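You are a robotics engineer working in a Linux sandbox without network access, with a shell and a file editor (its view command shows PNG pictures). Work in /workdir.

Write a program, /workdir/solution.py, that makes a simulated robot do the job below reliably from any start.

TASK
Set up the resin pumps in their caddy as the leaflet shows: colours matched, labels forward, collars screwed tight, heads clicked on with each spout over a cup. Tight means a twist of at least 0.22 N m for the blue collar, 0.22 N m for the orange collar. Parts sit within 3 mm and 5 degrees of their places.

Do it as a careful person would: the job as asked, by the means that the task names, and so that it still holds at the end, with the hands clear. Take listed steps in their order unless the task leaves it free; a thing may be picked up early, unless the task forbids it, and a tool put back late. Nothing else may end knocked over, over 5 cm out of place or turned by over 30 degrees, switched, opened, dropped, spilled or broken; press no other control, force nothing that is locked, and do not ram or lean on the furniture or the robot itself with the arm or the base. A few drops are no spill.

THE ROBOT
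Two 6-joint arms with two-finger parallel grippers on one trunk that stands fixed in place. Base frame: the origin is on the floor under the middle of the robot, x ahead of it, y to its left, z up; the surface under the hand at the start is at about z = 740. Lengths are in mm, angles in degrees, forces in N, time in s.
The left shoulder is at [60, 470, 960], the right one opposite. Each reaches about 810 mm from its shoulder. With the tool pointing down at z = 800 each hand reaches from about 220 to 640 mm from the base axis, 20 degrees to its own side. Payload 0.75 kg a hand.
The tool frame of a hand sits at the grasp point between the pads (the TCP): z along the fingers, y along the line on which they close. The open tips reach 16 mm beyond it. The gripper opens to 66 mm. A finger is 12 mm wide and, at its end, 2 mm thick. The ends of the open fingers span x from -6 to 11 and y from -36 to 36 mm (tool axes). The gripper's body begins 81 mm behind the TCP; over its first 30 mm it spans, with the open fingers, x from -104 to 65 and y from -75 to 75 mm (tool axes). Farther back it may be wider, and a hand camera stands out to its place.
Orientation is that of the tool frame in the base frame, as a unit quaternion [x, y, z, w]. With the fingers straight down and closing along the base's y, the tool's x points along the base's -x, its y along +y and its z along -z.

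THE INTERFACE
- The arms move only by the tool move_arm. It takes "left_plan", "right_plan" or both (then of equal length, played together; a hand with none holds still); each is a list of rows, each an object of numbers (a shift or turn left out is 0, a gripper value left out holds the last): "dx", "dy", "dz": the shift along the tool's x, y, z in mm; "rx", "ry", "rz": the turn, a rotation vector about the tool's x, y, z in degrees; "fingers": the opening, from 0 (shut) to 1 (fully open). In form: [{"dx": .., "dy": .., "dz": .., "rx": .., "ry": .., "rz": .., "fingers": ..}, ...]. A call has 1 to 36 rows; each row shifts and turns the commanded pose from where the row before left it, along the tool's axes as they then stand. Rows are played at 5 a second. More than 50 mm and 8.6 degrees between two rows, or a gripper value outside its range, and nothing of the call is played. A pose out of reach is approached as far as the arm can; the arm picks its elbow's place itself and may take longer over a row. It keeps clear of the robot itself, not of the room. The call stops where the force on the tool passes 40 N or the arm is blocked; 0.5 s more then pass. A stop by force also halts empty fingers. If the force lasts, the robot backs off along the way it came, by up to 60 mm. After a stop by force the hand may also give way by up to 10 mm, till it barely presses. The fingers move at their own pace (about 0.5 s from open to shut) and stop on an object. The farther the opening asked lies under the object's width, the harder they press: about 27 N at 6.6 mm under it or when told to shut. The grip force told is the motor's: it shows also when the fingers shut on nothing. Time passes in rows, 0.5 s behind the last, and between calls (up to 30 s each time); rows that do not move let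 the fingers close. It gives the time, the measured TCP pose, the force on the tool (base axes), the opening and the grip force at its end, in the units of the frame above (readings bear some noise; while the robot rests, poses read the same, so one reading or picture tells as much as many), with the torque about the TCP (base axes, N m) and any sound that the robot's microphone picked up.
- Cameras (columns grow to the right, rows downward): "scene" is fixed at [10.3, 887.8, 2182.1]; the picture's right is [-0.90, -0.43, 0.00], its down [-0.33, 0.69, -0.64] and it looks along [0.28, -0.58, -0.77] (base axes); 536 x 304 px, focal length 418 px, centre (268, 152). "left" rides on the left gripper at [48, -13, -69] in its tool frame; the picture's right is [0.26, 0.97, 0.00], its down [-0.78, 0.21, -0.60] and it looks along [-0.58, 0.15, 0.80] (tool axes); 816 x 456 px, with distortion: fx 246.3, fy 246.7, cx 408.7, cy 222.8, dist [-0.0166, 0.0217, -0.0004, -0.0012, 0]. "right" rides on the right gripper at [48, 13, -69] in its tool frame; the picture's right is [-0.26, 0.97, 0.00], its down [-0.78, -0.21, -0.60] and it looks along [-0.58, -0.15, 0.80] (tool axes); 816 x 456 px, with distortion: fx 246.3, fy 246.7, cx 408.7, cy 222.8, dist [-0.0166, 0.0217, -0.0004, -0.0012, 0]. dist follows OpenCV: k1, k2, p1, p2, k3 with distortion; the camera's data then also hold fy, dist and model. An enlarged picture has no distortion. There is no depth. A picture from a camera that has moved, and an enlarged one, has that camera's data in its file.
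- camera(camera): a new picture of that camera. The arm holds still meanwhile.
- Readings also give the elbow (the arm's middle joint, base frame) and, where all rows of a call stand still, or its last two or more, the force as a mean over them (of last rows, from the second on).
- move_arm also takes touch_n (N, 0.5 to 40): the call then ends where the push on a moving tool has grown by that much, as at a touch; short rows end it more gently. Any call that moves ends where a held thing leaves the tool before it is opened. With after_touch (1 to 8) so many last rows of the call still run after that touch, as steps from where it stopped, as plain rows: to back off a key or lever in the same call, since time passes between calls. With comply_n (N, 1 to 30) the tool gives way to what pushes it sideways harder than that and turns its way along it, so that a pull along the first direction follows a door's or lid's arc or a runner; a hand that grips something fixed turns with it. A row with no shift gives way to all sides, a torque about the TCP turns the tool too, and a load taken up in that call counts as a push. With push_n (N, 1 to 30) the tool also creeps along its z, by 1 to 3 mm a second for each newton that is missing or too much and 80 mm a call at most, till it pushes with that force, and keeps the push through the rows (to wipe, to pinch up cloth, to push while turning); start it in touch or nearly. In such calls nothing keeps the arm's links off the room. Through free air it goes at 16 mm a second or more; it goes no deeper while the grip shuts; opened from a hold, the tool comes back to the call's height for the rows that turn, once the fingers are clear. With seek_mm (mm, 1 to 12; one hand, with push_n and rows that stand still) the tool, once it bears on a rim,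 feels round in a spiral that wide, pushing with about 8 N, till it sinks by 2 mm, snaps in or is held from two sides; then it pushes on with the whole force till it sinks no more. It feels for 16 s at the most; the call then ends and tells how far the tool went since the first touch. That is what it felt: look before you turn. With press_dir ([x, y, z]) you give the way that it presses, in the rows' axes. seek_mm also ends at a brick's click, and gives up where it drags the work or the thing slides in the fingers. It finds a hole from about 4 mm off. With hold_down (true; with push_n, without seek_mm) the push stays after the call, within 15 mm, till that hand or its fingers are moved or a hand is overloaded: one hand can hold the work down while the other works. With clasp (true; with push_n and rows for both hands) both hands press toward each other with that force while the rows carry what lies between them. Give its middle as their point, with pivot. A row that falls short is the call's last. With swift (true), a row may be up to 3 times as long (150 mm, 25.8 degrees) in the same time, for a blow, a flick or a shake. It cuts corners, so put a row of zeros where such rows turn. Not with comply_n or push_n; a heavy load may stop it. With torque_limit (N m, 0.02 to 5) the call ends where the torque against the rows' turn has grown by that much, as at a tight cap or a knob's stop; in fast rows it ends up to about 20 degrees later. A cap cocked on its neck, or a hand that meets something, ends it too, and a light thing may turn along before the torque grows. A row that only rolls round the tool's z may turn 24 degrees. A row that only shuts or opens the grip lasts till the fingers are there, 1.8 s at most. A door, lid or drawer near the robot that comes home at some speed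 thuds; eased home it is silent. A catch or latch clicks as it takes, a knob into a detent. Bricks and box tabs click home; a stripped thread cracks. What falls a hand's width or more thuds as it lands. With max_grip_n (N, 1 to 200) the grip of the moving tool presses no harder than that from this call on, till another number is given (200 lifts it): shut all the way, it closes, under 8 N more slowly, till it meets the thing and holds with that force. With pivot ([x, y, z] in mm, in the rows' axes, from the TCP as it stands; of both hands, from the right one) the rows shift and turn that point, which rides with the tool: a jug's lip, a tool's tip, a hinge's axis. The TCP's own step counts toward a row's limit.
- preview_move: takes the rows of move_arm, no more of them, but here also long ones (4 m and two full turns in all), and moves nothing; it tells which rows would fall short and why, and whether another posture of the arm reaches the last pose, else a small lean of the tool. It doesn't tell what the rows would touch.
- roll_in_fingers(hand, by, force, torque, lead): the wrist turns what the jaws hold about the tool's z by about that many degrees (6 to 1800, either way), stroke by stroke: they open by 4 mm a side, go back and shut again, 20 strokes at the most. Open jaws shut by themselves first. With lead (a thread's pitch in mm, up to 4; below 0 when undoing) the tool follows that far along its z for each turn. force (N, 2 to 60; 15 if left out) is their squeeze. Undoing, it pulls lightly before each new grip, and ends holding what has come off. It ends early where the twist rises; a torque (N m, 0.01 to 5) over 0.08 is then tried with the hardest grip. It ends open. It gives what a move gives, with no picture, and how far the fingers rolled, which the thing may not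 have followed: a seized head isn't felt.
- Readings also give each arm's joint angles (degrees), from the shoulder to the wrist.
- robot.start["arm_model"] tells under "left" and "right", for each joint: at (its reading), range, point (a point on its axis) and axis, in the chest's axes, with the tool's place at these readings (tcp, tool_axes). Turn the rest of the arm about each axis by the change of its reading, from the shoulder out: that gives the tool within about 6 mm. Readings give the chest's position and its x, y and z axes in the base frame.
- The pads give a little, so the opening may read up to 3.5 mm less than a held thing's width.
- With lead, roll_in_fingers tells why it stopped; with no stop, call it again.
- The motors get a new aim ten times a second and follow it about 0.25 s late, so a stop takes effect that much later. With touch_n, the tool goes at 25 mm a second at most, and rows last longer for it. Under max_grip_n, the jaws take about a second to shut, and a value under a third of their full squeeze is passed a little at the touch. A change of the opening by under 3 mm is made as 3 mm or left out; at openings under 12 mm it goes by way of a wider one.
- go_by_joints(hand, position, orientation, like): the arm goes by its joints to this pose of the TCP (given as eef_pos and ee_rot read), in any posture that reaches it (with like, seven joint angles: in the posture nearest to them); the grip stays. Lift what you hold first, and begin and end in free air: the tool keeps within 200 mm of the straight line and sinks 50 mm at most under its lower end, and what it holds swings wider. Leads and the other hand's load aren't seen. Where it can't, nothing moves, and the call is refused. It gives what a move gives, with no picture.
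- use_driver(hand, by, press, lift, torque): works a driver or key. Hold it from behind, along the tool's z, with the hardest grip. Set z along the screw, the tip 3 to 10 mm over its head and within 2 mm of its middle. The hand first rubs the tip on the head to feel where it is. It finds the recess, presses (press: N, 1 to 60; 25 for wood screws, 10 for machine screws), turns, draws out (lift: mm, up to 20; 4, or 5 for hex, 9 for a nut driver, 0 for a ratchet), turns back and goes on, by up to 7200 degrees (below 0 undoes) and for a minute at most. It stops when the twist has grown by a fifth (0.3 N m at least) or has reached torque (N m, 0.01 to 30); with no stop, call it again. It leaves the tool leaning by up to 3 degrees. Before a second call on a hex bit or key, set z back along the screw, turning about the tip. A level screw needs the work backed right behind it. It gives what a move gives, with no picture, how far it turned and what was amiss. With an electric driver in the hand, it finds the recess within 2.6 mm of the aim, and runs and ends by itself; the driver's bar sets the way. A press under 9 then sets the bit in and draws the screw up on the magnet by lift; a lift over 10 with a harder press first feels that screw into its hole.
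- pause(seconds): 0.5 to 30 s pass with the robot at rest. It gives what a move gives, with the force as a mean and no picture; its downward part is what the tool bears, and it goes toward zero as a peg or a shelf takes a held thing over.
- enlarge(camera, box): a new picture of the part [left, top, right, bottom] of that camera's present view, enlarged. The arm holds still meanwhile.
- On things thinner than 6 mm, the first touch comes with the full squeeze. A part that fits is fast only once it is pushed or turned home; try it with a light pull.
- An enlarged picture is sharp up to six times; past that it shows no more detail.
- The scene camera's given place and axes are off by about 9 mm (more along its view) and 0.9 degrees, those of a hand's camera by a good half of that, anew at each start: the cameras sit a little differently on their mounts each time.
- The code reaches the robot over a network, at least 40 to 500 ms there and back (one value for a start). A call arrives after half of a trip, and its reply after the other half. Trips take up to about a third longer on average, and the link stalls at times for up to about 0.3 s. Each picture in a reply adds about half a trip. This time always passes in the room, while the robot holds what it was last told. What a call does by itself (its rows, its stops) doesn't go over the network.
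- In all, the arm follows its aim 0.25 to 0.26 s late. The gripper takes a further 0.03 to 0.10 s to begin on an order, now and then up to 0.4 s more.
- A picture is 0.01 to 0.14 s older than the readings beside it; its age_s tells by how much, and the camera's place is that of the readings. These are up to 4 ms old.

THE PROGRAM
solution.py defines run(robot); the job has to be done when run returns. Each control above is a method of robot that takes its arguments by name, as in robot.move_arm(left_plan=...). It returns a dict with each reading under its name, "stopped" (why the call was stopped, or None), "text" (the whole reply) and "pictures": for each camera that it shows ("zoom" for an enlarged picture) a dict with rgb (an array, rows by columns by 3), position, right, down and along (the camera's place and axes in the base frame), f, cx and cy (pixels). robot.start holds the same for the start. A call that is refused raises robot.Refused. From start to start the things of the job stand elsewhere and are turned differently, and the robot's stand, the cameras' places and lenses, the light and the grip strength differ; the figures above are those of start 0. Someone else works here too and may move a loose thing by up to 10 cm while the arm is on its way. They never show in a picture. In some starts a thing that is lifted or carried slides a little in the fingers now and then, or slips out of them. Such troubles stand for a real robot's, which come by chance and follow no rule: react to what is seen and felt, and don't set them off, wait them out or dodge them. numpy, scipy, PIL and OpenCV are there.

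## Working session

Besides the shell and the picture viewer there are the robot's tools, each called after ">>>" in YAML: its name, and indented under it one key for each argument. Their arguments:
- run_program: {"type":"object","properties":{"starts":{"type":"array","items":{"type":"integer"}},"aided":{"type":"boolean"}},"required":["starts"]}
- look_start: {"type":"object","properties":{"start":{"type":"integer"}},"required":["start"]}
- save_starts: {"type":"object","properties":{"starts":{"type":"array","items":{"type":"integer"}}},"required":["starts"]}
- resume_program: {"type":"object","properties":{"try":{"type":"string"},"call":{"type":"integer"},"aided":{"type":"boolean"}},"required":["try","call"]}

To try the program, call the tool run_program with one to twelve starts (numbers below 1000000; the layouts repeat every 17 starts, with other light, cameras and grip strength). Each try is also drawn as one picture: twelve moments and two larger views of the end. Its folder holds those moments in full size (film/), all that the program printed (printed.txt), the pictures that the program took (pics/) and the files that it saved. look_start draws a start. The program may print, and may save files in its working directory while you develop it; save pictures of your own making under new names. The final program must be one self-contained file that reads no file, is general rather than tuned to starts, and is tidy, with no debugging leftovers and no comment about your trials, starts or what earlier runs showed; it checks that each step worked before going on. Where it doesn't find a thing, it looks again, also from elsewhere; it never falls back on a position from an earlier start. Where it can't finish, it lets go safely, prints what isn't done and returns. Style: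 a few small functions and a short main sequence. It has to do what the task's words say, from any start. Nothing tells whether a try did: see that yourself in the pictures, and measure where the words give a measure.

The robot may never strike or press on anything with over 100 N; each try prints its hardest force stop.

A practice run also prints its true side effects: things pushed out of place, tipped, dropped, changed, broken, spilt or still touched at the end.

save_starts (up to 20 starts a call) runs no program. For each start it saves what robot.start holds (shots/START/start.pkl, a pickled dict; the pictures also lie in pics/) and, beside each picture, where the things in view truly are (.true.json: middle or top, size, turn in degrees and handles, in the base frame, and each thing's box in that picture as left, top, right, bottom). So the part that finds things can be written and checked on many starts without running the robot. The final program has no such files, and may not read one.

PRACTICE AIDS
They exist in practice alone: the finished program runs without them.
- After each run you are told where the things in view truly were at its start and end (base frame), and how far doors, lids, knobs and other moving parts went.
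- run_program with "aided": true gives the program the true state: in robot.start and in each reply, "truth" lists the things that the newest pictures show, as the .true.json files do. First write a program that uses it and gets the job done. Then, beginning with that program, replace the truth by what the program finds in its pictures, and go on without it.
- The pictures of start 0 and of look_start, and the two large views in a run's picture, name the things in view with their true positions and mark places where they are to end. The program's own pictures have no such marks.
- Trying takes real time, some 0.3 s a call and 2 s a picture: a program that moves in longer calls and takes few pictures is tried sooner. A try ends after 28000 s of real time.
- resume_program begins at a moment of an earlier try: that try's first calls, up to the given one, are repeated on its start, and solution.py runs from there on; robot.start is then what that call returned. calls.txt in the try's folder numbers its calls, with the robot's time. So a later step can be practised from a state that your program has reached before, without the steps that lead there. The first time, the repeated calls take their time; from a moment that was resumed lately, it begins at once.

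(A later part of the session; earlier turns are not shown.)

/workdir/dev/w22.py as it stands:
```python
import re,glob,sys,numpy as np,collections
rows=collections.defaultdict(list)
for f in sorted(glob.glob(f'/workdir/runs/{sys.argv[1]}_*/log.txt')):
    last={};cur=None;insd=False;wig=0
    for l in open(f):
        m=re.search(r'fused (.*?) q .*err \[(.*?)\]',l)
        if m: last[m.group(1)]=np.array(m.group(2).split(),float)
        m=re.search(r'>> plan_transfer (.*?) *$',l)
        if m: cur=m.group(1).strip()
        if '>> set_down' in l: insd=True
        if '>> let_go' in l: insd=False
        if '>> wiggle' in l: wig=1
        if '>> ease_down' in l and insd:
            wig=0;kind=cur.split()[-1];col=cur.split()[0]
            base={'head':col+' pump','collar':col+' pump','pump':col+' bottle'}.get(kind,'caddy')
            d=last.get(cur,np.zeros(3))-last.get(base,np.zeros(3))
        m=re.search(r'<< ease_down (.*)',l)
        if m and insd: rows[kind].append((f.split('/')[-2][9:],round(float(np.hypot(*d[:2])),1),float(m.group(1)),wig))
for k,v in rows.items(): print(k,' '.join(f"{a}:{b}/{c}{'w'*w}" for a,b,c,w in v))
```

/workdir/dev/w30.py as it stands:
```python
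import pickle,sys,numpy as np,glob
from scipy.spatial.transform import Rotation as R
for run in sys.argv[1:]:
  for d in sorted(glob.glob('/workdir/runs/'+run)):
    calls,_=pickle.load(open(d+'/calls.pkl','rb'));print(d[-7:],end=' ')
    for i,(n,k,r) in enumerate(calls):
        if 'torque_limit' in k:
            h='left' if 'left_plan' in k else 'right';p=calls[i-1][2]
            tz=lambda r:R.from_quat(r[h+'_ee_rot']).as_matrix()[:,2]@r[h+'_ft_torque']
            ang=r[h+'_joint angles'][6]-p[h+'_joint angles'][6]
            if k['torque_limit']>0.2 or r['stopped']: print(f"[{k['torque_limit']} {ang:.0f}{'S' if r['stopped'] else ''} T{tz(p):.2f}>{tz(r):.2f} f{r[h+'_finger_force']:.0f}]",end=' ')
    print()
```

>>> run_program:
  starts: [41,44,50,37,43,38,49,35,36,45,46,47]
  aided: true

```text
start 41: the program ran to its end; ended at 1394 s after 786 calls; force stops 1, the hardest at 44 N; side effects: none; picture: runs/033_start41/film.png
truly, at the start (base frame, mm): pump caddy middle [518.0, -95.0, 760.0], turned -90.0 degrees; square resin bottle middle [618.0, 80.0, 812.0], turned 1.0 degrees; blue pump middle [593.0, -394.0, 830.0], turned -86.0 degrees; dosing cup middle [474.0, 147.0, 769.0], turned -172.0 degrees; square hardener bottle middle [571.0, 215.0, 812.0], turned -114.0 degrees; orange pump middle [588.0, -314.0, 830.0], turned -86.0 degrees; dosing cup middle [457.0, 255.0, 769.0], turned -179.0 degrees; blue collar middle [625.0, -253.0, 753.0], turned -168.0 degrees; blue pump head middle [537.0, -407.0, 758.0], turned 180.0 degrees; orange collar middle [401.0, -379.0, 755.0], turned 128.0 degrees; orange pump head middle [454.0, -493.0, 753.0], turned -16.0 degrees; pump board middle [516.0, -359.0, 806.0], turned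 -86.0 degrees; bottle board middle [538.0, 168.0, 744.0], turned -91.0 degrees
truly, at the end (base frame, mm): pump caddy middle [352.0, -93.0, 760.0], turned -176.0 degrees; square resin bottle middle [409.0, -117.0, 820.0], turned -176.0 degrees; dosing cup middle [405.0, -55.0, 777.0], turned 115.0 degrees; square hardener bottle middle [299.0, -125.0, 820.0], turned -177.0 degrees; dosing cup middle [295.0, -64.0, 777.0], turned 148.0 degrees; blue collar middle [409.0, -117.0, 880.0], turned -16.0 degrees; blue pump head middle [407.0, -90.0, 921.0], turned -176.0 degrees; orange collar middle [299.0, -125.0, 880.0], turned 61.0 degrees; orange pump head middle [298.0, -98.0, 921.0], turned -176.0 degrees; pump board middle [514.0, -357.0, 806.0], turned -87.0 degrees
the orange cup is not where it was
All done.

start 44: the program ran to its end; ended at 1598 s after 875 calls; force stops 0; side effects: none; picture: runs/033_start44/film.png
truly, at the start (base frame, mm): pump caddy middle [547.0, -99.0, 760.0], turned -93.0 degrees; square resin bottle middle [470.0, 165.0, 812.0], turned -145.0 degrees; blue pump middle [589.0, -403.0, 830.0], turned -86.0 degrees; dosing cup middle [405.0, 74.0, 769.0], turned 103.0 degrees; square hardener bottle middle [551.0, 252.0, 812.0], turned 139.0 degrees; orange pump middle [584.0, -323.0, 830.0], turned -86.0 degrees; dosing cup middle [437.0, 282.0, 756.0], turned -168.0 degrees; blue collar middle [619.0, -269.0, 754.0], turned -168.0 degrees; blue pump head middle [413.0, -385.0, 758.0], turned 19.0 degrees; orange collar middle [399.0, -290.0, 757.0], turned 70.0 degrees; orange pump head middle [559.0, -497.0, 753.0], turned 20.0 degrees; bottle board middle [501.0, 157.0, 744.0], turned -80.0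 degrees; pump board middle [512.0, -368.0, 806.0], turned -86.0 degrees
truly, at the end (base frame, mm): pump caddy middle [346.0, -86.0, 760.0], turned 178.0 degrees; square resin bottle middle [400.0, -117.0, 820.0], turned 179.0 degrees; dosing cup middle [404.0, -56.0, 777.0], turned 100.0 degrees; square hardener bottle middle [290.0, -112.0, 820.0], turned 177.0 degrees; dosing cup middle [294.0, -49.0, 777.0], turned 40.0 degrees; blue collar middle [400.0, -117.0, 880.0], turned 128.0 degrees; blue pump head middle [401.0, -90.0, 921.0], turned 176.0 degrees; orange collar middle [290.0, -112.0, 880.0], turned 74.0 degrees; orange pump head middle [291.0, -86.0, 921.0], turned 178.0 degrees; pump board middle [511.0, -369.0, 806.0], turned -86.0 degrees
All done.

start 50: the program ran to its end; ended at 1422 s after 757 calls; force stops 0; side effects: none; picture: runs/033_start50/film.png
truly, at the start (base frame, mm): pump caddy middle [503.0, -78.0, 760.0], turned 170.0 degrees; square resin bottle middle [496.0, 193.0, 812.0], turned -126.0 degrees; blue pump middle [624.0, -395.0, 830.0], turned -92.0 degrees; dosing cup middle [516.0, 83.0, 769.0], turned -123.0 degrees; square hardener bottle middle [590.0, 238.0, 812.0], turned -140.0 degrees; orange pump middle [626.0, -315.0, 830.0], turned -92.0 degrees; dosing cup middle [384.0, 135.0, 756.0], turned -75.0 degrees; blue collar middle [559.0, -343.0, 757.0], turned -42.0 degrees; blue pump head middle [391.0, -250.0, 752.0], turned -18.0 degrees; orange collar middle [432.0, -375.0, 754.0], turned -140.0 degrees; orange pump head middle [510.0, -446.0, 754.0], turned 43.0 degrees; pump board middle [550.0, -353.0, 806.0], turned -92.0 degrees; bottle board middle [525.0, 152.0,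 744.0], turned -92.0 degrees
truly, at the end (base frame, mm): pump caddy middle [330.0, -74.0, 760.0], turned 176.0 degrees; square resin bottle middle [383.0, -105.0, 820.0], turned 178.0 degrees; dosing cup middle [279.0, -38.0, 777.0], turned -159.0 degrees; square hardener bottle middle [273.0, -99.0, 820.0], turned 176.0 degrees; dosing cup middle [389.0, -44.0, 777.0], turned -20.0 degrees; blue collar middle [383.0, -105.0, 880.0], turned -42.0 degrees; blue pump head middle [385.0, -79.0, 921.0], turned 176.0 degrees; orange collar middle [273.0, -99.0, 880.0], turned 134.0 degrees; orange pump head middle [276.0, -72.0, 921.0], turned 175.0 degrees; pump board middle [550.0, -353.0, 806.0], turned -92.0 degrees
All done.

start 37: the program ran to its end; ended at 1376 s after 805 calls; force stops 0; side effects: none; picture: runs/033_start37/film.png
truly, at the start (base frame, mm): pump caddy middle [537.0, -101.0, 760.0], turned -89.0 degrees; square resin bottle middle [479.0, 187.0, 812.0], turned 87.0 degrees; blue pump middle [598.0, -381.0, 830.0], turned -86.0 degrees; dosing cup middle [462.0, 64.0, 769.0], turned -40.0 degrees; square hardener bottle middle [619.0, 232.0, 812.0], turned 50.0 degrees; orange pump middle [594.0, -301.0, 830.0], turned -86.0 degrees; dosing cup middle [371.0, 195.0, 756.0], turned 50.0 degrees; blue collar middle [421.0, -449.0, 754.0], turned -71.0 degrees; blue pump head middle [501.0, -381.0, 760.0], turned -71.0 degrees; orange collar middle [514.0, -271.0, 757.0], turned -67.0 degrees; orange pump head middle [496.0, -408.0, 771.0], turned 94.0 degrees; bottle board middle [507.0, 154.0, 744.0], turned -97.0 degrees; pump board middle [521.0, -346.0, 806.0], turned -86.0 degrees
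truly, at the end (base frame, mm): pump caddy middle [324.0, -83.0, 760.0], turned -173.0 degrees; square resin bottle middle [382.0, -104.0, 820.0], turned -173.0 degrees; dosing cup middle [375.0, -43.0, 777.0], turned -47.0 degrees; square hardener bottle middle [273.0, -116.0, 820.0], turned -173.0 degrees; dosing cup middle [265.0, -55.0, 777.0], turned 92.0 degrees; blue collar middle [382.0, -104.0, 880.0], turned 66.0 degrees; blue pump head middle [378.0, -78.0, 921.0], turned -173.0 degrees; orange collar middle [273.0, -116.0, 880.0], turned -55.0 degrees; orange pump head middle [270.0, -91.0, 921.0], turned -174.0 degrees; pump board middle [521.0, -346.0, 806.0], turned -86.0 degrees
All done.

start 43: the program ran to its end; ended at 1234 s after 738 calls; force stops 0; side effects: none; picture: runs/033_start43/film.png
truly, at the start (base frame, mm): pump caddy middle [584.0, -39.0, 760.0], turned 20.0 degrees; square resin bottle middle [550.0, 172.0, 812.0], turned 172.0 degrees; blue pump middle [632.0, -344.0, 830.0], turned -97.0 degrees; dosing cup middle [442.0, 242.0, 756.0], turned 117.0 degrees; square hardener bottle middle [651.0, 312.0, 809.0], turned -133.0 degrees; orange pump middle [641.0, -265.0, 830.0], turned -97.0 degrees; dosing cup middle [523.0, 307.0, 769.0], turned -54.0 degrees; blue collar middle [466.0, -394.0, 754.0], turned -111.0 degrees; blue pump head middle [535.0, -278.0, 771.0], turned 83.0 degrees; orange collar middle [462.0, -236.0, 757.0], turned 99.0 degrees; orange pump head middle [500.0, -330.0, 758.0], turned -127.0 degrees
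truly, at the end (base frame, mm): pump caddy middle [340.0, -77.0, 760.0], turned -180.0 degrees; square resin bottle middle [395.0, -104.0, 820.0], turned -180.0 degrees; blue pump middle [395.0, -104.0, 842.0], turned -91.0 degrees; dosing cup middle [395.0, -43.0, 777.0], turned -95.0 degrees; square hardener bottle middle [285.0, -105.0, 820.0], turned 179.0 degrees; dosing cup middle [287.0, -44.0, 777.0], turned -86.0 degrees; blue collar middle [395.0, -104.0, 880.0], turned -101.0 degrees; blue pump head middle [395.0, -78.0, 921.0], turned -179.0 degrees; orange collar middle [285.0, -105.0, 880.0], turned 17.0 degrees; orange pump head middle [286.0, -79.0, 921.0], turned 178.0 degrees; pump board middle [560.0, -310.0, 806.0], turned -92.0 degrees
All done.

start 38: the program ran to its end; ended at 1492 s after 716 calls; force stops 0; side effects: none; picture: runs/033_start38/film.png
truly, at the start (base frame, mm): pump caddy middle [536.0, -50.0, 760.0], turned -10.0 degrees; square resin bottle middle [586.0, 122.0, 812.0], turned 122.0 degrees; blue pump middle [621.0, -330.0, 830.0], turned -85.0 degrees; dosing cup middle [423.0, 140.0, 769.0], turned 19.0 degrees; square hardener bottle middle [529.0, 219.0, 812.0], turned -13.0 degrees; orange pump middle [614.0, -250.0, 830.0], turned -85.0 degrees; dosing cup middle [435.0, 273.0, 769.0], turned -27.0 degrees; blue collar middle [562.0, -188.0, 755.0], turned -146.0 degrees; blue pump head middle [491.0, -297.0, 758.0], turned 94.0 degrees; orange collar middle [420.0, -234.0, 755.0], turned -176.0 degrees; orange pump head middle [519.0, -359.0, 771.0], turned 95.0 degrees; bottle board middle [512.0, 212.0, 744.0], turned -102.0 degrees; pump board middle [542.0, -296.0, 806.0],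 turned -85.0 degrees
truly, at the end (base frame, mm): pump caddy middle [331.0, -58.0, 760.0], turned -176.0 degrees; square resin bottle middle [388.0, -82.0, 820.0], turned -176.0 degrees; dosing cup middle [383.0, -21.0, 777.0], turned -38.0 degrees; square hardener bottle middle [278.0, -89.0, 820.0], turned -177.0 degrees; orange pump middle [279.0, -90.0, 842.0], turned -89.0 degrees; dosing cup middle [275.0, -29.0, 777.0], turned -24.0 degrees; blue collar middle [388.0, -82.0, 880.0], turned -15.0 degrees; blue pump head middle [387.0, -55.0, 921.0], turned -177.0 degrees; orange collar middle [278.0, -89.0, 880.0], turned 88.0 degrees; orange pump head middle [277.0, -64.0, 921.0], turned -178.0 degrees; pump board middle [541.0, -297.0, 806.0], turned -85.0 degrees; bottle board middle [512.0, 212.0, 744.0], turned -102.0 degrees
All done.

start 49: the program ran to its end; ended at 1419 s after 751 calls; force stops 0; side effects: none; picture: runs/033_start49/film.png
truly, at the start (base frame, mm): pump caddy middle [517.0, -94.0, 760.0], turned -91.0 degrees; square resin bottle middle [668.0, 106.0, 791.0], turned -91.0 degrees; blue pump middle [603.0, -383.0, 830.0], turned -90.0 degrees; dosing cup middle [484.0, 243.0, 769.0], turned -18.0 degrees; square hardener bottle middle [614.0, 188.0, 812.0], turned -86.0 degrees; orange pump middle [602.0, -303.0, 830.0], turned -90.0 degrees; dosing cup middle [531.0, 63.0, 769.0], turned -89.0 degrees; blue collar middle [635.0, -234.0, 753.0], turned -159.0 degrees; blue pump head middle [357.0, -311.0, 752.0], turned 144.0 degrees; orange collar middle [592.0, -436.0, 757.0], turned 109.0 degrees; orange pump head middle [505.0, -456.0, 752.0], turned 31.0 degrees; pump board middle [528.0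, -343.0, 806.0], turned -90.0 degrees; bottle board middle [505.0, 146.0, 744.0], turned -88.0 degrees
truly, at the end (base frame, mm): pump caddy middle [324.0, -79.0, 760.0], turned 179.0 degrees; square resin bottle middle [379.0, -108.0, 820.0], turned 178.0 degrees; dosing cup middle [270.0, -42.0, 777.0], turned -42.0 degrees; square hardener bottle middle [268.0, -106.0, 820.0], turned 179.0 degrees; orange pump middle [267.0, -105.0, 842.0], turned -74.0 degrees; dosing cup middle [381.0, -46.0, 777.0], turned -93.0 degrees; blue collar middle [379.0, -108.0, 880.0], turned -149.0 degrees; blue pump head middle [380.0, -81.0, 921.0], turned 177.0 degrees; orange collar middle [268.0, -106.0, 880.0], turned 86.0 degrees; orange pump head middle [267.0, -79.0, 921.0], turned -179.0 degrees; pump board middle [533.0, -344.0, 806.0], turned -88.0 degrees
All done.

start 35: the program ran to its end; ended at 1376 s after 757 calls; force stops 0; side effects: none; picture: runs/033_start35/film.png
truly, at the start (base frame, mm): pump caddy middle [535.0, -86.0, 760.0], turned -87.0 degrees; square resin bottle middle [691.0, 128.0, 768.0], turned -94.0 degrees; blue pump middle [540.0, -423.0, 830.0], turned -98.0 degrees; dosing cup middle [372.0, 95.0, 756.0], turned 79.0 degrees; square hardener bottle middle [417.0, 208.0, 812.0], turned 36.0 degrees; orange pump middle [551.0, -344.0, 830.0], turned -98.0 degrees; dosing cup middle [494.0, 193.0, 769.0], turned 168.0 degrees; blue collar middle [495.0, -413.0, 757.0], turned -9.0 degrees; blue pump head middle [327.0, -396.0, 753.0], turned -77.0 degrees; orange collar middle [400.0, -319.0, 757.0], turned 132.0 degrees; orange pump head middle [398.0, -522.0, 752.0], turned -107.0 degrees; bottle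 board middle [516.0, 150.0, 744.0], turned -91.0 degrees; pump board middle [471.0, -373.0, 806.0], turned -98.0 degrees
truly, at the end (base frame, mm): pump caddy middle [327.0, -75.0, 760.0], turned -178.0 degrees; square resin bottle middle [384.0, -101.0, 820.0], turned -178.0 degrees; dosing cup middle [384.0, -40.0, 777.0], turned 122.0 degrees; square hardener bottle middle [273.0, -105.0, 820.0], turned -178.0 degrees; dosing cup middle [274.0, -43.0, 777.0], turned 145.0 degrees; blue collar middle [384.0, -101.0, 880.0], turned -55.0 degrees; blue pump head middle [383.0, -74.0, 921.0], turned -178.0 degrees; orange collar middle [273.0, -105.0, 880.0], turned -113.0 degrees; orange pump head middle [273.0, -78.0, 921.0], turned -179.0 degrees; pump board middle [471.0, -373.0, 806.0], turned -98.0 degrees
All done.

start 36: the program ran to its end; ended at 1445 s after 828 calls; force stops 0; side effects: none; picture: runs/033_start36/film.png
truly, at the start (base frame, mm): pump caddy middle [625.0, -94.0, 760.0], turned -103.0 degrees; square resin bottle middle [670.0, 126.0, 812.0], turned 176.0 degrees; blue pump middle [642.0, -388.0, 830.0], turned -93.0 degrees; dosing cup middle [456.0, 58.0, 769.0], turned -93.0 degrees; square hardener bottle middle [610.0, 238.0, 812.0], turned -111.0 degrees; orange pump middle [647.0, -308.0, 830.0], turned -93.0 degrees; dosing cup middle [497.0, 142.0, 769.0], turned 81.0 degrees; blue collar middle [634.0, -446.0, 757.0], turned 133.0 degrees; blue pump head middle [501.0, -327.0, 758.0], turned -123.0 degrees; orange collar middle [458.0, -250.0, 754.0], turned -85.0 degrees; orange pump head middle [558.0, -413.0, 758.0], turned 108.0 degrees; bottle board middle [562.0, 154.0, 744.0],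 turned -90.0 degrees; pump board middle [570.0, -343.0, 806.0], turned -93.0 degrees
truly, at the end (base frame, mm): pump caddy middle [332.0, -75.0, 760.0], turned 180.0 degrees; square resin bottle middle [387.0, -103.0, 820.0], turned 179.0 degrees; dosing cup middle [387.0, -40.0, 777.0], turned 157.0 degrees; square hardener bottle middle [277.0, -102.0, 820.0], turned 180.0 degrees; dosing cup middle [277.0, -40.0, 777.0], turned 44.0 degrees; blue collar middle [387.0, -103.0, 880.0], turned 157.0 degrees; blue pump head middle [388.0, -77.0, 921.0], turned 180.0 degrees; orange collar middle [277.0, -102.0, 880.0], turned 73.0 degrees; orange pump head middle [278.0, -76.0, 921.0], turned 178.0 degrees; pump board middle [570.0, -343.0, 806.0], turned -93.0 degrees
the caddy is not where it was
the blue cup cannot be set down as it is held
All done.

start 45: the program ran to its end; ended at 1439 s after 721 calls; force stops 1, the hardest at 43 N; side effects: none; picture: runs/033_start45/film.png
truly, at the start (base frame, mm): pump caddy middle [570.0, -106.0, 760.0], turned -90.0 degrees; square resin bottle middle [579.0, 102.0, 812.0], turned -85.0 degrees; blue pump middle [595.0, -378.0, 830.0], turned -85.0 degrees; dosing cup middle [474.0, 111.0, 769.0], turned -56.0 degrees; square hardener bottle middle [495.0, 236.0, 812.0], turned 156.0 degrees; orange pump middle [588.0, -298.0, 830.0], turned -85.0 degrees; dosing cup middle [415.0, 212.0, 769.0], turned -12.0 degrees; blue collar middle [402.0, -257.0, 754.0], turned -13.0 degrees; blue pump head middle [368.0, -458.0, 752.0], turned -138.0 degrees; orange collar middle [602.0, -443.0, 755.0], turned 12.0 degrees; orange pump head middle [515.0, -401.0, 769.0], turned -64.0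 degrees; bottle board middle [507.0, 137.0, 744.0], turned -94.0 degrees; pump board middle [516.0, -344.0, 806.0], turned -85.0 degrees; leaflet middle [762.0, -18.0, 873.0], turned -89.0 degrees
truly, at the end (base frame, mm): pump caddy middle [343.0, -91.0, 760.0], turned -179.0 degrees; square resin bottle middle [399.0, -119.0, 820.0], turned -180.0 degrees; dosing cup middle [400.0, -57.0, 777.0], turned -164.0 degrees; square hardener bottle middle [289.0, -120.0, 820.0], turned -180.0 degrees; dosing cup middle [289.0, -58.0, 777.0], turned -43.0 degrees; blue collar middle [399.0, -119.0, 880.0], turned 107.0 degrees; blue pump head middle [399.0, -92.0, 921.0], turned -180.0 degrees; orange collar middle [289.0, -120.0, 880.0], turned -83.0 degrees; orange pump head middle [288.0, -94.0, 921.0], turned -179.0 degrees; pump board middle [516.0, -344.0, 806.0], turned -85.0 degrees
All done.

start 46: the program ran to its end; ended at 1542 s after 779 calls; force stops 0; side effects: none; picture: runs/033_start46/film.png
truly, at the start (base frame, mm): pump caddy middle [535.0, -36.0, 760.0], turned -26.0 degrees; square resin bottle middle [582.0, 136.0, 812.0], turned -72.0 degrees; blue pump middle [616.0, -315.0, 830.0], turned -90.0 degrees; dosing cup middle [378.0, 155.0, 756.0], turned 98.0 degrees; square hardener bottle middle [642.0, 384.0, 768.0], turned -25.0 degrees; orange pump middle [616.0, -235.0, 830.0], turned -90.0 degrees; dosing cup middle [500.0, 252.0, 769.0], turned 73.0 degrees; blue collar middle [551.0, -210.0, 757.0], turned -90.0 degrees; blue pump head middle [512.0, -260.0, 771.0], turned 90.0 degrees; orange collar middle [460.0, -204.0, 757.0], turned -122.0 degrees; orange pump head middle [525.0, -361.0,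 753.0], turned 148.0 degrees; pump board middle [541.0, -275.0, 806.0], turned -90.0 degrees; bottle board middle [518.0, 200.0, 744.0], turned -90.0 degrees
truly, at the end (base frame, mm): pump caddy middle [331.0, -87.0, 760.0], turned -179.0 degrees; square resin bottle middle [386.0, -114.0, 820.0], turned -179.0 degrees; blue pump middle [385.0, -114.0, 842.0], turned -115.0 degrees; dosing cup middle [387.0, -52.0, 777.0], turned -162.0 degrees; square hardener bottle middle [276.0, -116.0, 820.0], turned -179.0 degrees; orange pump middle [276.0, -116.0, 842.0], turned -90.0 degrees; dosing cup middle [276.0, -56.0, 777.0], turned 45.0 degrees; blue collar middle [386.0, -114.0, 880.0], turned 125.0 degrees; blue pump head middle [385.0, -88.0, 921.0], turned -179.0 degrees; orange collar middle [276.0, -116.0, 880.0], turned 155.0 degrees; orange pump head middle [275.0, -90.0, 921.0], turned -177.0 degrees; pump board middle [535.0, -291.0, 806.0], turned -86.0 degrees; bottle board middle [518.0, 200.0, 744.0], turned -90.0 degrees
the caddy does not come within reach
All done.

start 47: the program ran to its end; ended at 1361 s after 751 calls; force stops 0; side effects: none; picture: runs/033_start47/film.png
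truly, at the start (base frame, mm): pump caddy middle [541.0, -92.0, 760.0], turned -98.0 degrees; square resin bottle middle [488.0, 94.0, 812.0], turned 40.0 degrees; blue pump middle [595.0, -388.0, 830.0], turned -89.0 degrees; dosing cup middle [541.0, 197.0, 769.0], turned -46.0 degrees; square hardener bottle middle [626.0, 258.0, 812.0], turned 126.0 degrees; orange pump middle [593.0, -308.0, 830.0], turned -89.0 degrees; dosing cup middle [390.0, 258.0, 756.0], turned -87.0 degrees; blue collar middle [399.0, -403.0, 754.0], turned 63.0 degrees; blue pump head middle [477.0, -346.0, 758.0], turned 170.0 degrees; orange collar middle [454.0, -263.0, 757.0], turned 99.0 degrees; orange pump head middle [561.0, -456.0, 755.0], turned 54.0 degrees; pump board middle [519.0, -350.0, 806.0], turned -89.0 degrees; bottle board middle [539.0, 168.0, 744.0], turned -85.0 degrees
truly, at the end (base frame, mm): pump caddy middle [335.0, -91.0, 760.0], turned 177.0 degrees; square resin bottle middle [389.0, -122.0, 820.0], turned 177.0 degrees; dosing cup middle [392.0, -61.0, 777.0], turned -66.0 degrees; square hardener bottle middle [279.0, -116.0, 820.0], turned 177.0 degrees; dosing cup middle [281.0, -55.0, 777.0], turned 40.0 degrees; blue collar middle [389.0, -122.0, 880.0], turned 141.0 degrees; blue pump head middle [389.0, -96.0, 921.0], turned 179.0 degrees; orange collar middle [279.0, -116.0, 880.0], turned 131.0 degrees; orange pump head middle [279.0, -91.0, 921.0], turned 179.0 degrees; pump board middle [519.0, -351.0, 806.0], turned -89.0 degrees
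All done.
```

```bash
cd /workdir; cd dev; python3 w22.py 033 2>&1 | tail -30; python3 w30.py '033_*' | tail -40; cd ..; grep -n -i "force on\|!!" runs/033_*/log.txt | cut -c1-260
```

```text
8 35:8.0/1.1 35:7.2/0.1 35:7.2/0.8 35:7.2/0.6 35:7.2/3.5w 35:7.2/0.4w 35:7.2/1.7 35:7.2/2.0 35:7.7/-2.4 35:6.7/2.9w 36:4.0/-0.3 36:4.6/0.3w 36:4.6/0.2 36:4.6/0.7 36:4.6/4.0w 36:4.6/0.6 36:4.6/1.6 36:4.6/1.2 36:5.0/5.8w 36:5.0/-3.2 36:5.5/-2.8 36:5.1/-1.7 36:4.6/-2.3 37:2.5/1.7w 37:2.5/0.4 37:2.5/-0.0 37:4.9/0.7 37:4.9/0.6 37:4.9/0.9 37:4.9/0.1 37:4.9/0.1 37:4.9/2.4 37:4.9/0.8 37:3.6/-2.8 37:4.8/-4.9 38:8.1/7.5w 38:7.9/1.0 38:7.0/1.1 38:7.0/0.9 38:7.0/0.6 38:7.0/0.3 38:7.0/-0.9 38:7.0/2.1 38:7.0/1.1 38:6.9/-2.0 38:6.4/-3.0 41:3.7/1.3 41:3.7/-1.5 41:2.6/1.1 41:2.6/0.5 41:2.6/0.2 41:2.6/-1.0w 41:2.6/1.2 41:2.6/1.2 41:3.1/-1.3 41:2.6/-1.7 43:3.4/0.2 43:3.4/-0.6 43:3.4/0.2 43:3.4/1.4 43:3.4/0.6 43:3.4/0.2 43:3.4/0.8 43:3.4/1.5 43:4.1/-2.6 43:4.3/-2.6 44:1.4/0.3 44:1.2/1.0 44:1.2/0.8 44:1.2/1.1 44:0.8/4.5w 44:0.8/-0.6w 44:0.8/1.9 44:0.8/1.5 44:0.3/-2.8 44:1.1/-3.3 44:1.0/-4.0 45:6.9/0.4 45:7.9/0.4 45:7.9/0.5 45:7.9/0.6 45:7.9/3.4w 45:7.9/-0.6 45:7.9/1.5 45:7.9/1.1 45:6.0/-1.5 45:7.1/-3.4 46:6.1/0.1 46:6.6/-0.0 46:6.6/0.5 46:6.6/-0.4 46:6.6/4.8w 46:6.6/0.3 46:6.6/1.4 46:6.6/1.4w 46:6.1/-3.3 46:6.2/-4.6 47:2.5/-0.8 47:0.8/1.1 47:0.9/0.6 47:0.9/0.9 47:0.9/1.0 47:0.9/-0.1 47:0.9/0.4 47:0.9/1.2 47:0.9/1.2 47:2.0/-3.7 47:1.7/-1.4 49:4.0/-0.5 49:4.1/0.6 49:4.1/1.2 49:4.1/0.8 49:4.1/0.1 49:4.1/0.6 49:4.1/1.6 49:4.1/1.6 49:4.3/-2.4 49:5.0/-1.1 50:1.8/-0.7 50:2.1/-0.5 50:2.1/1.1 50:2.1/1.0 50:2.1/3.5w 50:2.1/2.4w 50:2.1/2.0 50:2.1/1.5 50:1.5/-4.5 50:1.6/-5.2
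0 41:2.6/-0.0
start35 [0.15 21S T-0.13>0.30 f32] [0.3 21S T-0.05>0.04 f30] [0.15 180S T0.04>0.17 f33] [0.3 3S T0.01>-0.07 f33] 
start36 [0.15 18S T-0.02>0.08 f33] [0.3 11S T0.02>0.13 f30] [0.15 36S T-0.01>0.32 f33] [0.3 4S T0.09>-0.03 f33] 
start37 [0.15 15S T0.03>0.14 f32] [0.3 15S T-0.04>-0.03 f34] [0.15 23S T-0.08>0.38 f33] [0.3 3S T-0.01>0.05 f33] 
start38 [0.15 212S T-0.04>0.23 f24] [0.3 5S T0.03>0.14 f23] [0.15 189S T-0.04>0.13 f24] [0.3 23 T-0.03>-0.41 f24] [0.28 1S T0.12>-0.03 f24] 
start41 [0.15 29S T-0.01>0.23 f25] [0.3 7S T-0.06>0.02 f29] [0.15 207S T-0.05>0.11 f28] [0.3 3S T0.01>-0.04 f28] 
start43 [0.15 22S T0.02>0.15 f29] [0.3 2S T0.00>-0.02 f29] [0.15 16S T-0.00>0.07 f29] [0.3 7S T0.09>0.11 f28] 
start44 [0.15 19S T-0.09>0.12 f24] [0.3 8S T-0.04>0.11 f24] [0.15 14S T0.04>0.11 f24] [0.3 5S T0.09>-0.05 f24] 
start45 [0.15 215S T0.02>0.11 f23] [0.3 14S T-0.08>0.08 f22] [0.15 144S T0.03>0.09 f22] [0.3 2S T-0.04>-0.01 f22] 
start46 [0.15 215S T0.11>0.18 f26] [0.3 15S T-0.04>0.00 f26] [0.15 29S T-0.02>0.11 f26] [0.3 19S T-0.03>-0.07 f23] 
start47 [0.15 31S T-0.09>0.16 f26] [0.3 3S T0.00>0.08 f27] [0.15 23S T0.07>0.16 f27] [0.3 2S T0.02>0.06 f27] 
start49 [0.15 21S T0.00>0.14 f33] [0.3 3S T-0.00>-0.05 f33] [0.15 91S T-0.11>0.13 f31] [0.3 4S T0.02>0.08 f33] 
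start50 [0.15 17S T-0.05>0.37 f33] [0.3 3S T-0.02>0.05 f33] [0.15 18S T0.09>0.06 f33] [0.3 17S T-0.02>0.12 f29] 
runs/033_start36/log.txt:188:[94 t176] !! drag_caddy the caddy is not where it was
runs/033_start36/log.txt:189:[94 t176] !! bring_caddy the caddy is not where it was
runs/033_start36/log.txt:1423:[680 t1193] !! set_down the blue cup cannot be set down as it is held
runs/033_start36/log.txt:1424:[680 t1193] !! install the blue cup cannot be set down as it is held
runs/033_start41/log.txt:188:[101 t199]     move_arm right 6 {} [351.4, -110.3, 786.5] F [-4.7, -7.5, -1.9] w 60.2  stopped in row 4 (right hand): the force on the tool passed its limit at 44 N (the readings are from after the stop); the commanded pose is now 
runs/033_start41/log.txt:1513:[731 t1306] !! pick_up the orange cup is not where it was
runs/033_start41/log.txt:1514:[731 t1306] !! install the orange cup is not where it was
runs/033_start45/log.txt:202:[96 t216]     move_arm right 5 {} [344.2, -116.7, 786.3] F [6.6, 8.1, 1.4] w 58.6  stopped in row 3 (right hand): the force on the tool passed its limit at 43 N (the readings are from after the stop); the commanded pose is now the 
runs/033_start46/log.txt:298:[150 t289] !! bring_caddy the caddy does not come within reach
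```

```bash
cd /workdir; W=170 dev/lg 033_start46 20 175 | grep -v "PIC\|settle\|fine" | grep -v "fused.*\(rack\|board\|leaflet\|bottle\|cup\|head\|collar\|pump\)" | head -150
```

```text
[20] left 11 [363.6, -13.1, 949.8] F [5.4, -12.9, -0.6] w 66.0 
[21] caddy q 0.93 seen 0.98 chi 5 [1.8 7.8 0. ] tilt 0/0 yaw -25/-26
[22] left 20 [545.3, 118.7, 987.3] F [-10.6, 4.7, -1.2] w 66.0 
[23] caddy q 0.93 seen 1.00 chi 2 [1.8 7.7 0. ] tilt 0/0 yaw -25/-26
[24] left 15 [400.2, -13.8, 983.2] F [3.2, -3.5, -3.5] w 66.0 
[25] caddy q 0.92 seen 1.00 chi 1 [1.8 7.7 0. ] tilt 0/0 yaw -25/-26
[25] >> locate rack 1
[25] >> scan 15
[26] left 17 [274.7, 468.5, 1002.1] F [4.9, -1.2, 2.1] w 66.0 
[27] right 13 [480.8, -157.6, 978.5] F [-8.3, -5.2, -2.2] w 66.0 
[28] caddy q 0.95 seen 0.86 chi 0 [1.8 7.7 0. ] tilt 0/0 yaw -25/-26
[28] >> scan 15
[29] right 7 [452.0, -295.6, 1001.5] F [7.4, 4.8, 0.8] w 66.0 
[30] rack q 0.89 seen 0.56 chi 1 [8.3 8.4 17.9] tilt 0/0 yaw -89/-90
[30] rack q 0.89 seen 0.56 chi 0 [8.5 8.5 17.9] tilt 0/0 yaw -89/-90
[31] right 6 [483.7, -282.2, 1039.7] F [9.9, 4.6, 1.9] w 66.0 
[32] rack q 0.87 seen 0.97 chi 1 [8.1 8.2 17.9] tilt 0/0 yaw -89/-90
[33] right 7 [464.2, -136.2, 1080.1] F [-1.9, -3.5, -2.8] w 66.0 
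[34] >> scan 15
[35] right 8 [464.4, -111.6, 982.7] F [-8.0, -7.5, -2.3] w 66.0 
[36] caddy q 0.94 seen 0.82 chi 1 [2. 7.8 0. ] tilt 0/0 yaw -25/-26
[36] rack q 0.84 seen 0.59 chi 10 [7.5 7.3 -0.2] tilt 0/0 yaw -89/-90
[36] blue collar q 0.99 seen 0.98 chi 0 [6.4 8.2 -1. ] tilt 0/0 yaw -1/-90
[36] blue collar q 0.99 seen 1.00 chi 0 [6.3 8.3 -0.9] tilt 0/0 yaw -1/-90
[36] blue head q 0.97 seen 1.00 chi 0 [7.9 5.7 -3. ] tilt 2/1 yaw 1/90
[36] blue head q 0.97 seen 1.00 chi 0 [7.9 5.8 -2.9] tilt 2/1 yaw 1/90
[36] orange collar q 0.99 seen 1.00 chi 0 [6. 5.9 -3.2] tilt 1/0 yaw -2/-122
[36] orange collar q 0.99 seen 1.00 chi 0 [6.1 5.9 -3.3] tilt 1/0 yaw -3/-122
[36] >> scan 15
[37] right 7 [454.7, -290.1, 1002.0] F [9.4, 4.1, 0.9] w 66.0 
[38] rack q 0.85 seen 0.45 chi 1 [7.5 7.3 -0.2] tilt 0/0 yaw -89/-90
[38] orange head q 0.95 seen 0.87 chi 0 [9.7 3.5 -5.5] tilt 12/0 yaw 53/148
[38] orange head q 0.96 seen 0.84 chi 0 [9.8 3.3 -5.9] tilt 12/0 yaw 53/148
[38] >> scan 20
[39] right 10 [526.4, -403.8, 973.3] F [-10.8, 2.1, -1.4] w 66.0 
[40] caddy q 0.89 seen 0.38 chi 4 [2.4 7.9 0.2] tilt 0/0 yaw -25/-26
[40] rack q 0.75 seen 0.41 chi 9 [8. 8. -0.] tilt 0/0 yaw -89/-90
[40] cup q 0.95 seen 1.00 chi 1 [-3. 8.9 -1.3] tilt 76/83 yaw -171/98
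[40] cup q 0.98 seen 1.00 chi 1 [-3.5 10.2 -2. ] tilt 76/83 yaw -159/98
[40] >> scan 
[41] right 16 [504.3, -341.1, 997.5] F [7.9, 2.0, 1.4] w 66.0 
[42] rack q 0.89 seen 0.54 chi 5 [8. 8. -0.1] tilt 0/0 yaw -89/-90
[42] >> scan 
[43] right 10 [259.4, -485.2, 999.0] F [4.7, 1.5, 1.6] w 66.0 
[44] left 13 [461.8, 151.9, 989.9] F [-8.1, 5.1, -1.9] w 66.0 
[45] caddy q 0.88 seen 0.78 chi 1 [2.9 8.2 0. ] tilt 0/0 yaw -25/-26
[45] cup q 0.91 seen 0.55 chi 0 [-1.1 9.4 -1.7] tilt 2/0 yaw 3/73
[45] cup q 0.93 seen 0.54 chi 1 [-1.7 8.3 1.6] tilt 3/0 yaw 4/73
[45] >> scan 15
[46] left 6 [436.0, 204.8, 991.9] F [8.4, -5.2, 0.2] w 66.0 
[47] caddy q 0.76 seen 0.29 chi 2 [3. 8.3 0. ] tilt 0/0 yaw -25/-26
[47] bottle q 0.82 seen 0.79 chi 0 [2. 9.3 -3. ] tilt 0/0 yaw -71/-72
[47] bottle q 0.83 seen 0.79 chi 0 [2. 9.3 -2.9] tilt 0/0 yaw -71/-72
[47] bottle q 0.92 seen 0.46 chi 0 [-2.9 12. 0.7] tilt 88/90 yaw 36/-25
[47] bottle q 0.92 seen 0.47 chi 0 [-2.7 12.1 0.4] tilt 88/90 yaw 38/-25
[47] >> scan 15
[48] left 6 [507.2, 189.7, 984.6] F [-9.6, 4.6, -1.7] w 66.0 
[49] caddy q 0.82 seen 0.20 chi 1 [2.9 8.3 0. ] tilt 0/0 yaw -25/-26
[49] board q 1.00 seen 0.70 chi 5 [-0.6 9.7 -0.2] tilt 0/0 yaw 91/-90
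[49] board q 1.00 seen 0.70 chi 0 [-0.6 9.7 -0.2] tilt 0/0 yaw 91/-90
[49] >> locate orange head 1
[50] left 14 [272.5, 467.5, 998.6] F [5.9, -1.0, 2.3] w 66.0 
[51] right 11 [509.2, -388.4, 839.7] F [-8.4, -1.1, 1.9] w 66.0 
[52] orange head q 0.77 seen 0.94 chi 9 [10.4 5.4 -4.4] tilt 10/0 yaw 55/148
[52] >> locate blue head 1
[53] right 5 [495.8, -283.9, 855.5] F [-0.6, -0.8, -5.5] w 66.0 
[54] blue head q 0.98 seen 1.00 chi 5 [8.4 7.7 -1.3] tilt 1/1 yaw 1/90
[54] >> locate blue collar 1
[55] right 9 [523.5, -232.5, 827.1] F [-6.9, -4.6, 0.8] w 66.0 
[56] blue collar q 0.93 seen 1.00 chi 3 [6.8 9.7 0.2] tilt 0/0 yaw -1/-90
[56] >> locate orange collar 1
[57] right 5 [443.2, -222.1, 829.8] F [7.3, 4.8, -4.1] w 66.0 
[58] orange collar q 0.89 seen 1.00 chi 6 [6.6 7.8 -0.7] tilt 1/0 yaw -3/-122
[58] >> locate bottle 1
[59] right 13 [256.8, -488.7, 997.6] F [5.9, 1.0, 2.0] w 66.0 
[60] left 13 [562.3, 191.0, 920.6] F [-9.6, 4.2, -0.3] w 66.0 
[61] bottle q 0.89 seen 1.00 chi 2 [0.9 10.5 -1.1] tilt 0/0 yaw -71/-72
[61] >> locate cup 1
[62] left 8 [411.2, 178.5, 828.0] F [-9.2, 5.2, 1.5] w 66.0 
[63] cup q 0.98 seen 1.00 chi 0 [-0.9 7.5 -3. ] tilt 82/83 yaw -153/98
[63] << refit 1
[63] >> locate cup 1
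[64] left 8 [514.2, 295.1, 841.6] F [10.3, -1.5, -3.2] w 66.0 
[65] cup q 0.87 seen 1.00 chi 5 [-1.1 10.2 -2. ] tilt 2/0 yaw 4/73
[65] >> locate bottle 1
[66] left 7 [609.4, 442.4, 880.4] F [0.5, -0.8, -4.2] w 66.0 
[67] bottle q 0.94 seen 0.92 chi 4 [-1.8 12.7 -0.2] tilt 89/90 yaw 52/-25
[67] >> bring_caddy
[67] >> drag_caddy caddy 1.0
[67] >> locate caddy 1 
[68] left 16 [274.5, 466.8, 999.4] F [5.4, 0.7, 1.5] w 66.0 
[69] right 15 [494.3, -104.3, 923.8] F [-8.9, -7.2, -0.4] w 66.0 
[70] caddy q 0.92 seen 0.90 chi 0 [3.4 8.4 0.2] tilt 0/0 yaw -25/-26
[71] right 18 [540.7, -32.7, 811.3] F [-11.8, -9.4, 1.7] w 66.0 
[72] right 4 [536.5, -32.5, 809.1] F [13.4, 11.4, -3.2] w 66.0 
[73] caddy q 0.94 seen 0.32 chi 3 [3.5 8.5 0.2] tilt 0/0 yaw -25/-26
[74] right 6 [539.6, -21.7, 792.5] F [-11.7, -10.0, 2.2] w 66.0 
[75] caddy q 0.91 seen 0.27 chi 0 [3.5 8.5 0.2] tilt 0/0 yaw -25/-26
[76] right 5 [547.4, -10.4, 771.2] F [-14.5, -12.8, 3.4] w 66.0 
[77] right 3 [547.4, -10.2, 771.2] F [-13.4, -12.3, 2.9] w 66.0 
[78] right 3 [546.4, -10.1, 770.5] F [-14.4, -13.1, 2.7] w 66.0 
[79] right 2 {'max_grip_n': 200} [547.3, -10.0, 770.9] F [-2.0, -2.8, 1.9] w 52.4 
[80] right 6 {'comply_n': 1} [547.3, -10.0, 770.9] F [-1.5, -2.2, 2.0] w 52.4 
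[80] >> let_go right 66.0
[81] right 2 [547.2, -10.1, 770.7] F [-1.3, -0.8, 1.3] w 66.0 
[82] right 6 [535.8, -29.2, 803.0] F [14.4, 12.6, -3.0] w 66.0 
[82] >> drag_caddy caddy 1.1333333333333333
[82] >> locate caddy 1 
[83] right 15 [482.2, -77.3, 937.4] F [8.2, 7.3, -2.1] w 66.0 
[84] caddy q 0.89 seen 0.91 chi 0 [3.2 8.5 -0. ] tilt 0/0 yaw -25/-26
[85] right 15 [537.8, -31.8, 810.2] F [-11.8, -10.0, 1.5] w 66.0 
[86] caddy q 0.96 seen 0.31 chi 1 [3.4 9. -0. ] tilt 0/0 yaw -25/-26
[87] right 5 [539.9, -20.8, 791.0] F [-12.5, -10.9, 2.2] w 66.0 
[88] caddy q 0.91 seen 0.27 chi 0 [3.4 8.9 -0. ] tilt 0/0 yaw -25/-26
[89] right 5 [546.7, -9.7, 770.3] F [-14.5, -13.3, 3.2] w 66.0 
[90] right 2 {'max_grip_n': 200} [546.9, -9.9, 770.2] F [4.4, 2.0, 3.0] w 52.4 
[91] right 6 {'comply_n': 1} [547.1, -9.8, 770.3] F [-13.1, -13.0, 4.2] w 52.4 
[91] >> let_go right 66.0
[92] right 2 [546.6, -8.8, 770.4] F [-12.5, -11.0, 3.3] w 66.0 
[93] right 6 [534.4, -28.0, 802.3] F [14.3, 11.9, -4.2] w 66.0 
[93] >> drag_caddy caddy 1.2666666666666666
[93] >> locate caddy 1 
[94] right 15 [483.9, -80.4, 939.8] F [5.9, 6.7, -0.3] w 66.0 
[95] caddy q 0.88 seen 0.93 chi 0 [2.9 8.7 0. ] tilt 0/0 yaw -25/-26
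[96] right 15 [536.1, -28.9, 808.6] F [-10.2, -7.5, 1.4] w 66.0 
[97] caddy q 0.92 seen 0.29 chi 1 [3.4 9. -0. ] tilt 0/0 yaw -25/-26
[98] right 5 [541.6, -22.1, 791.8] F [-13.6, -10.9, 1.5] w 66.0 
[99] caddy q 0.93 seen 0.27 chi 0 [3.3 9. -0. ] tilt 0/0 yaw -25/-26
[100] right 5 [546.6, -9.9, 769.4] F [-13.9, -12.7, 2.1] w 66.0 
[101] right 2 {'max_grip_n': 200} [546.6, -10.0, 769.4] F [-13.6, -12.8, 2.1] w 52.4 
[102] right 6 {'comply_n': 1} [546.6, -10.1, 769.2] F [5.3, 3.3, 4.6] w 52.4 
[102] >> let_go right 66.0
[103] right 2 [547.6, -8.6, 768.8] F [6.9, 5.2, 0.5] w 66.0 
[104] right 6 [534.5, -29.6, 800.8] F [14.1, 10.8, -3.2] w 66.0 
[104] >> drag_caddy caddy 1.4
[104] >> locate caddy 1 
[105] right 15 [482.7, -77.5, 939.8] F [6.7, 7.8, 0.2] w 66.0 
[106] caddy q 0.88 seen 0.92 chi 0 [2.9 8.6 0. ] tilt 0/0 yaw -25/-26
[107] right 15 [538.6, -31.4, 808.4] F [-9.2, -7.9, 1.8] w 66.0 
[108] right 4 [535.4, -31.7, 809.9] F [14.4, 10.5, -3.2] w 66.0 
[109] caddy q 0.92 seen 0.33 chi 0 [3.1 8.6 -0. ] tilt 0/0 yaw -25/-26
[110] right 6 [541.0, -21.0, 792.5] F [-12.6, -11.6, 2.3] w 66.0 
[111] caddy q 0.92 seen 0.28 chi 2 [3.3 8.8 -0. ] tilt 0/0 yaw -25/-26
[112] right 5 [546.9, -10.4, 769.6] F [-15.0, -12.7, 3.3] w 66.0 
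[113] right 2 {'max_grip_n': 200} [546.7, -10.2, 769.6] F [-14.2, -12.0, 1.9] w 52.4 
[114] right 6 {'comply_n': 1} [546.8, -10.2, 769.5] F [-10.1, -9.6, 4.7] w 52.4 
[114] >> let_go right 66.0
[115] right 2 [546.4, -9.4, 769.7] F [-8.9, -8.4, 1.7] w 66.0 
[116] right 6 [535.2, -29.8, 801.7] F [13.3, 11.2, -4.2] w 66.0 
[116] >> drag_caddy caddy 1.5333333333333332
```

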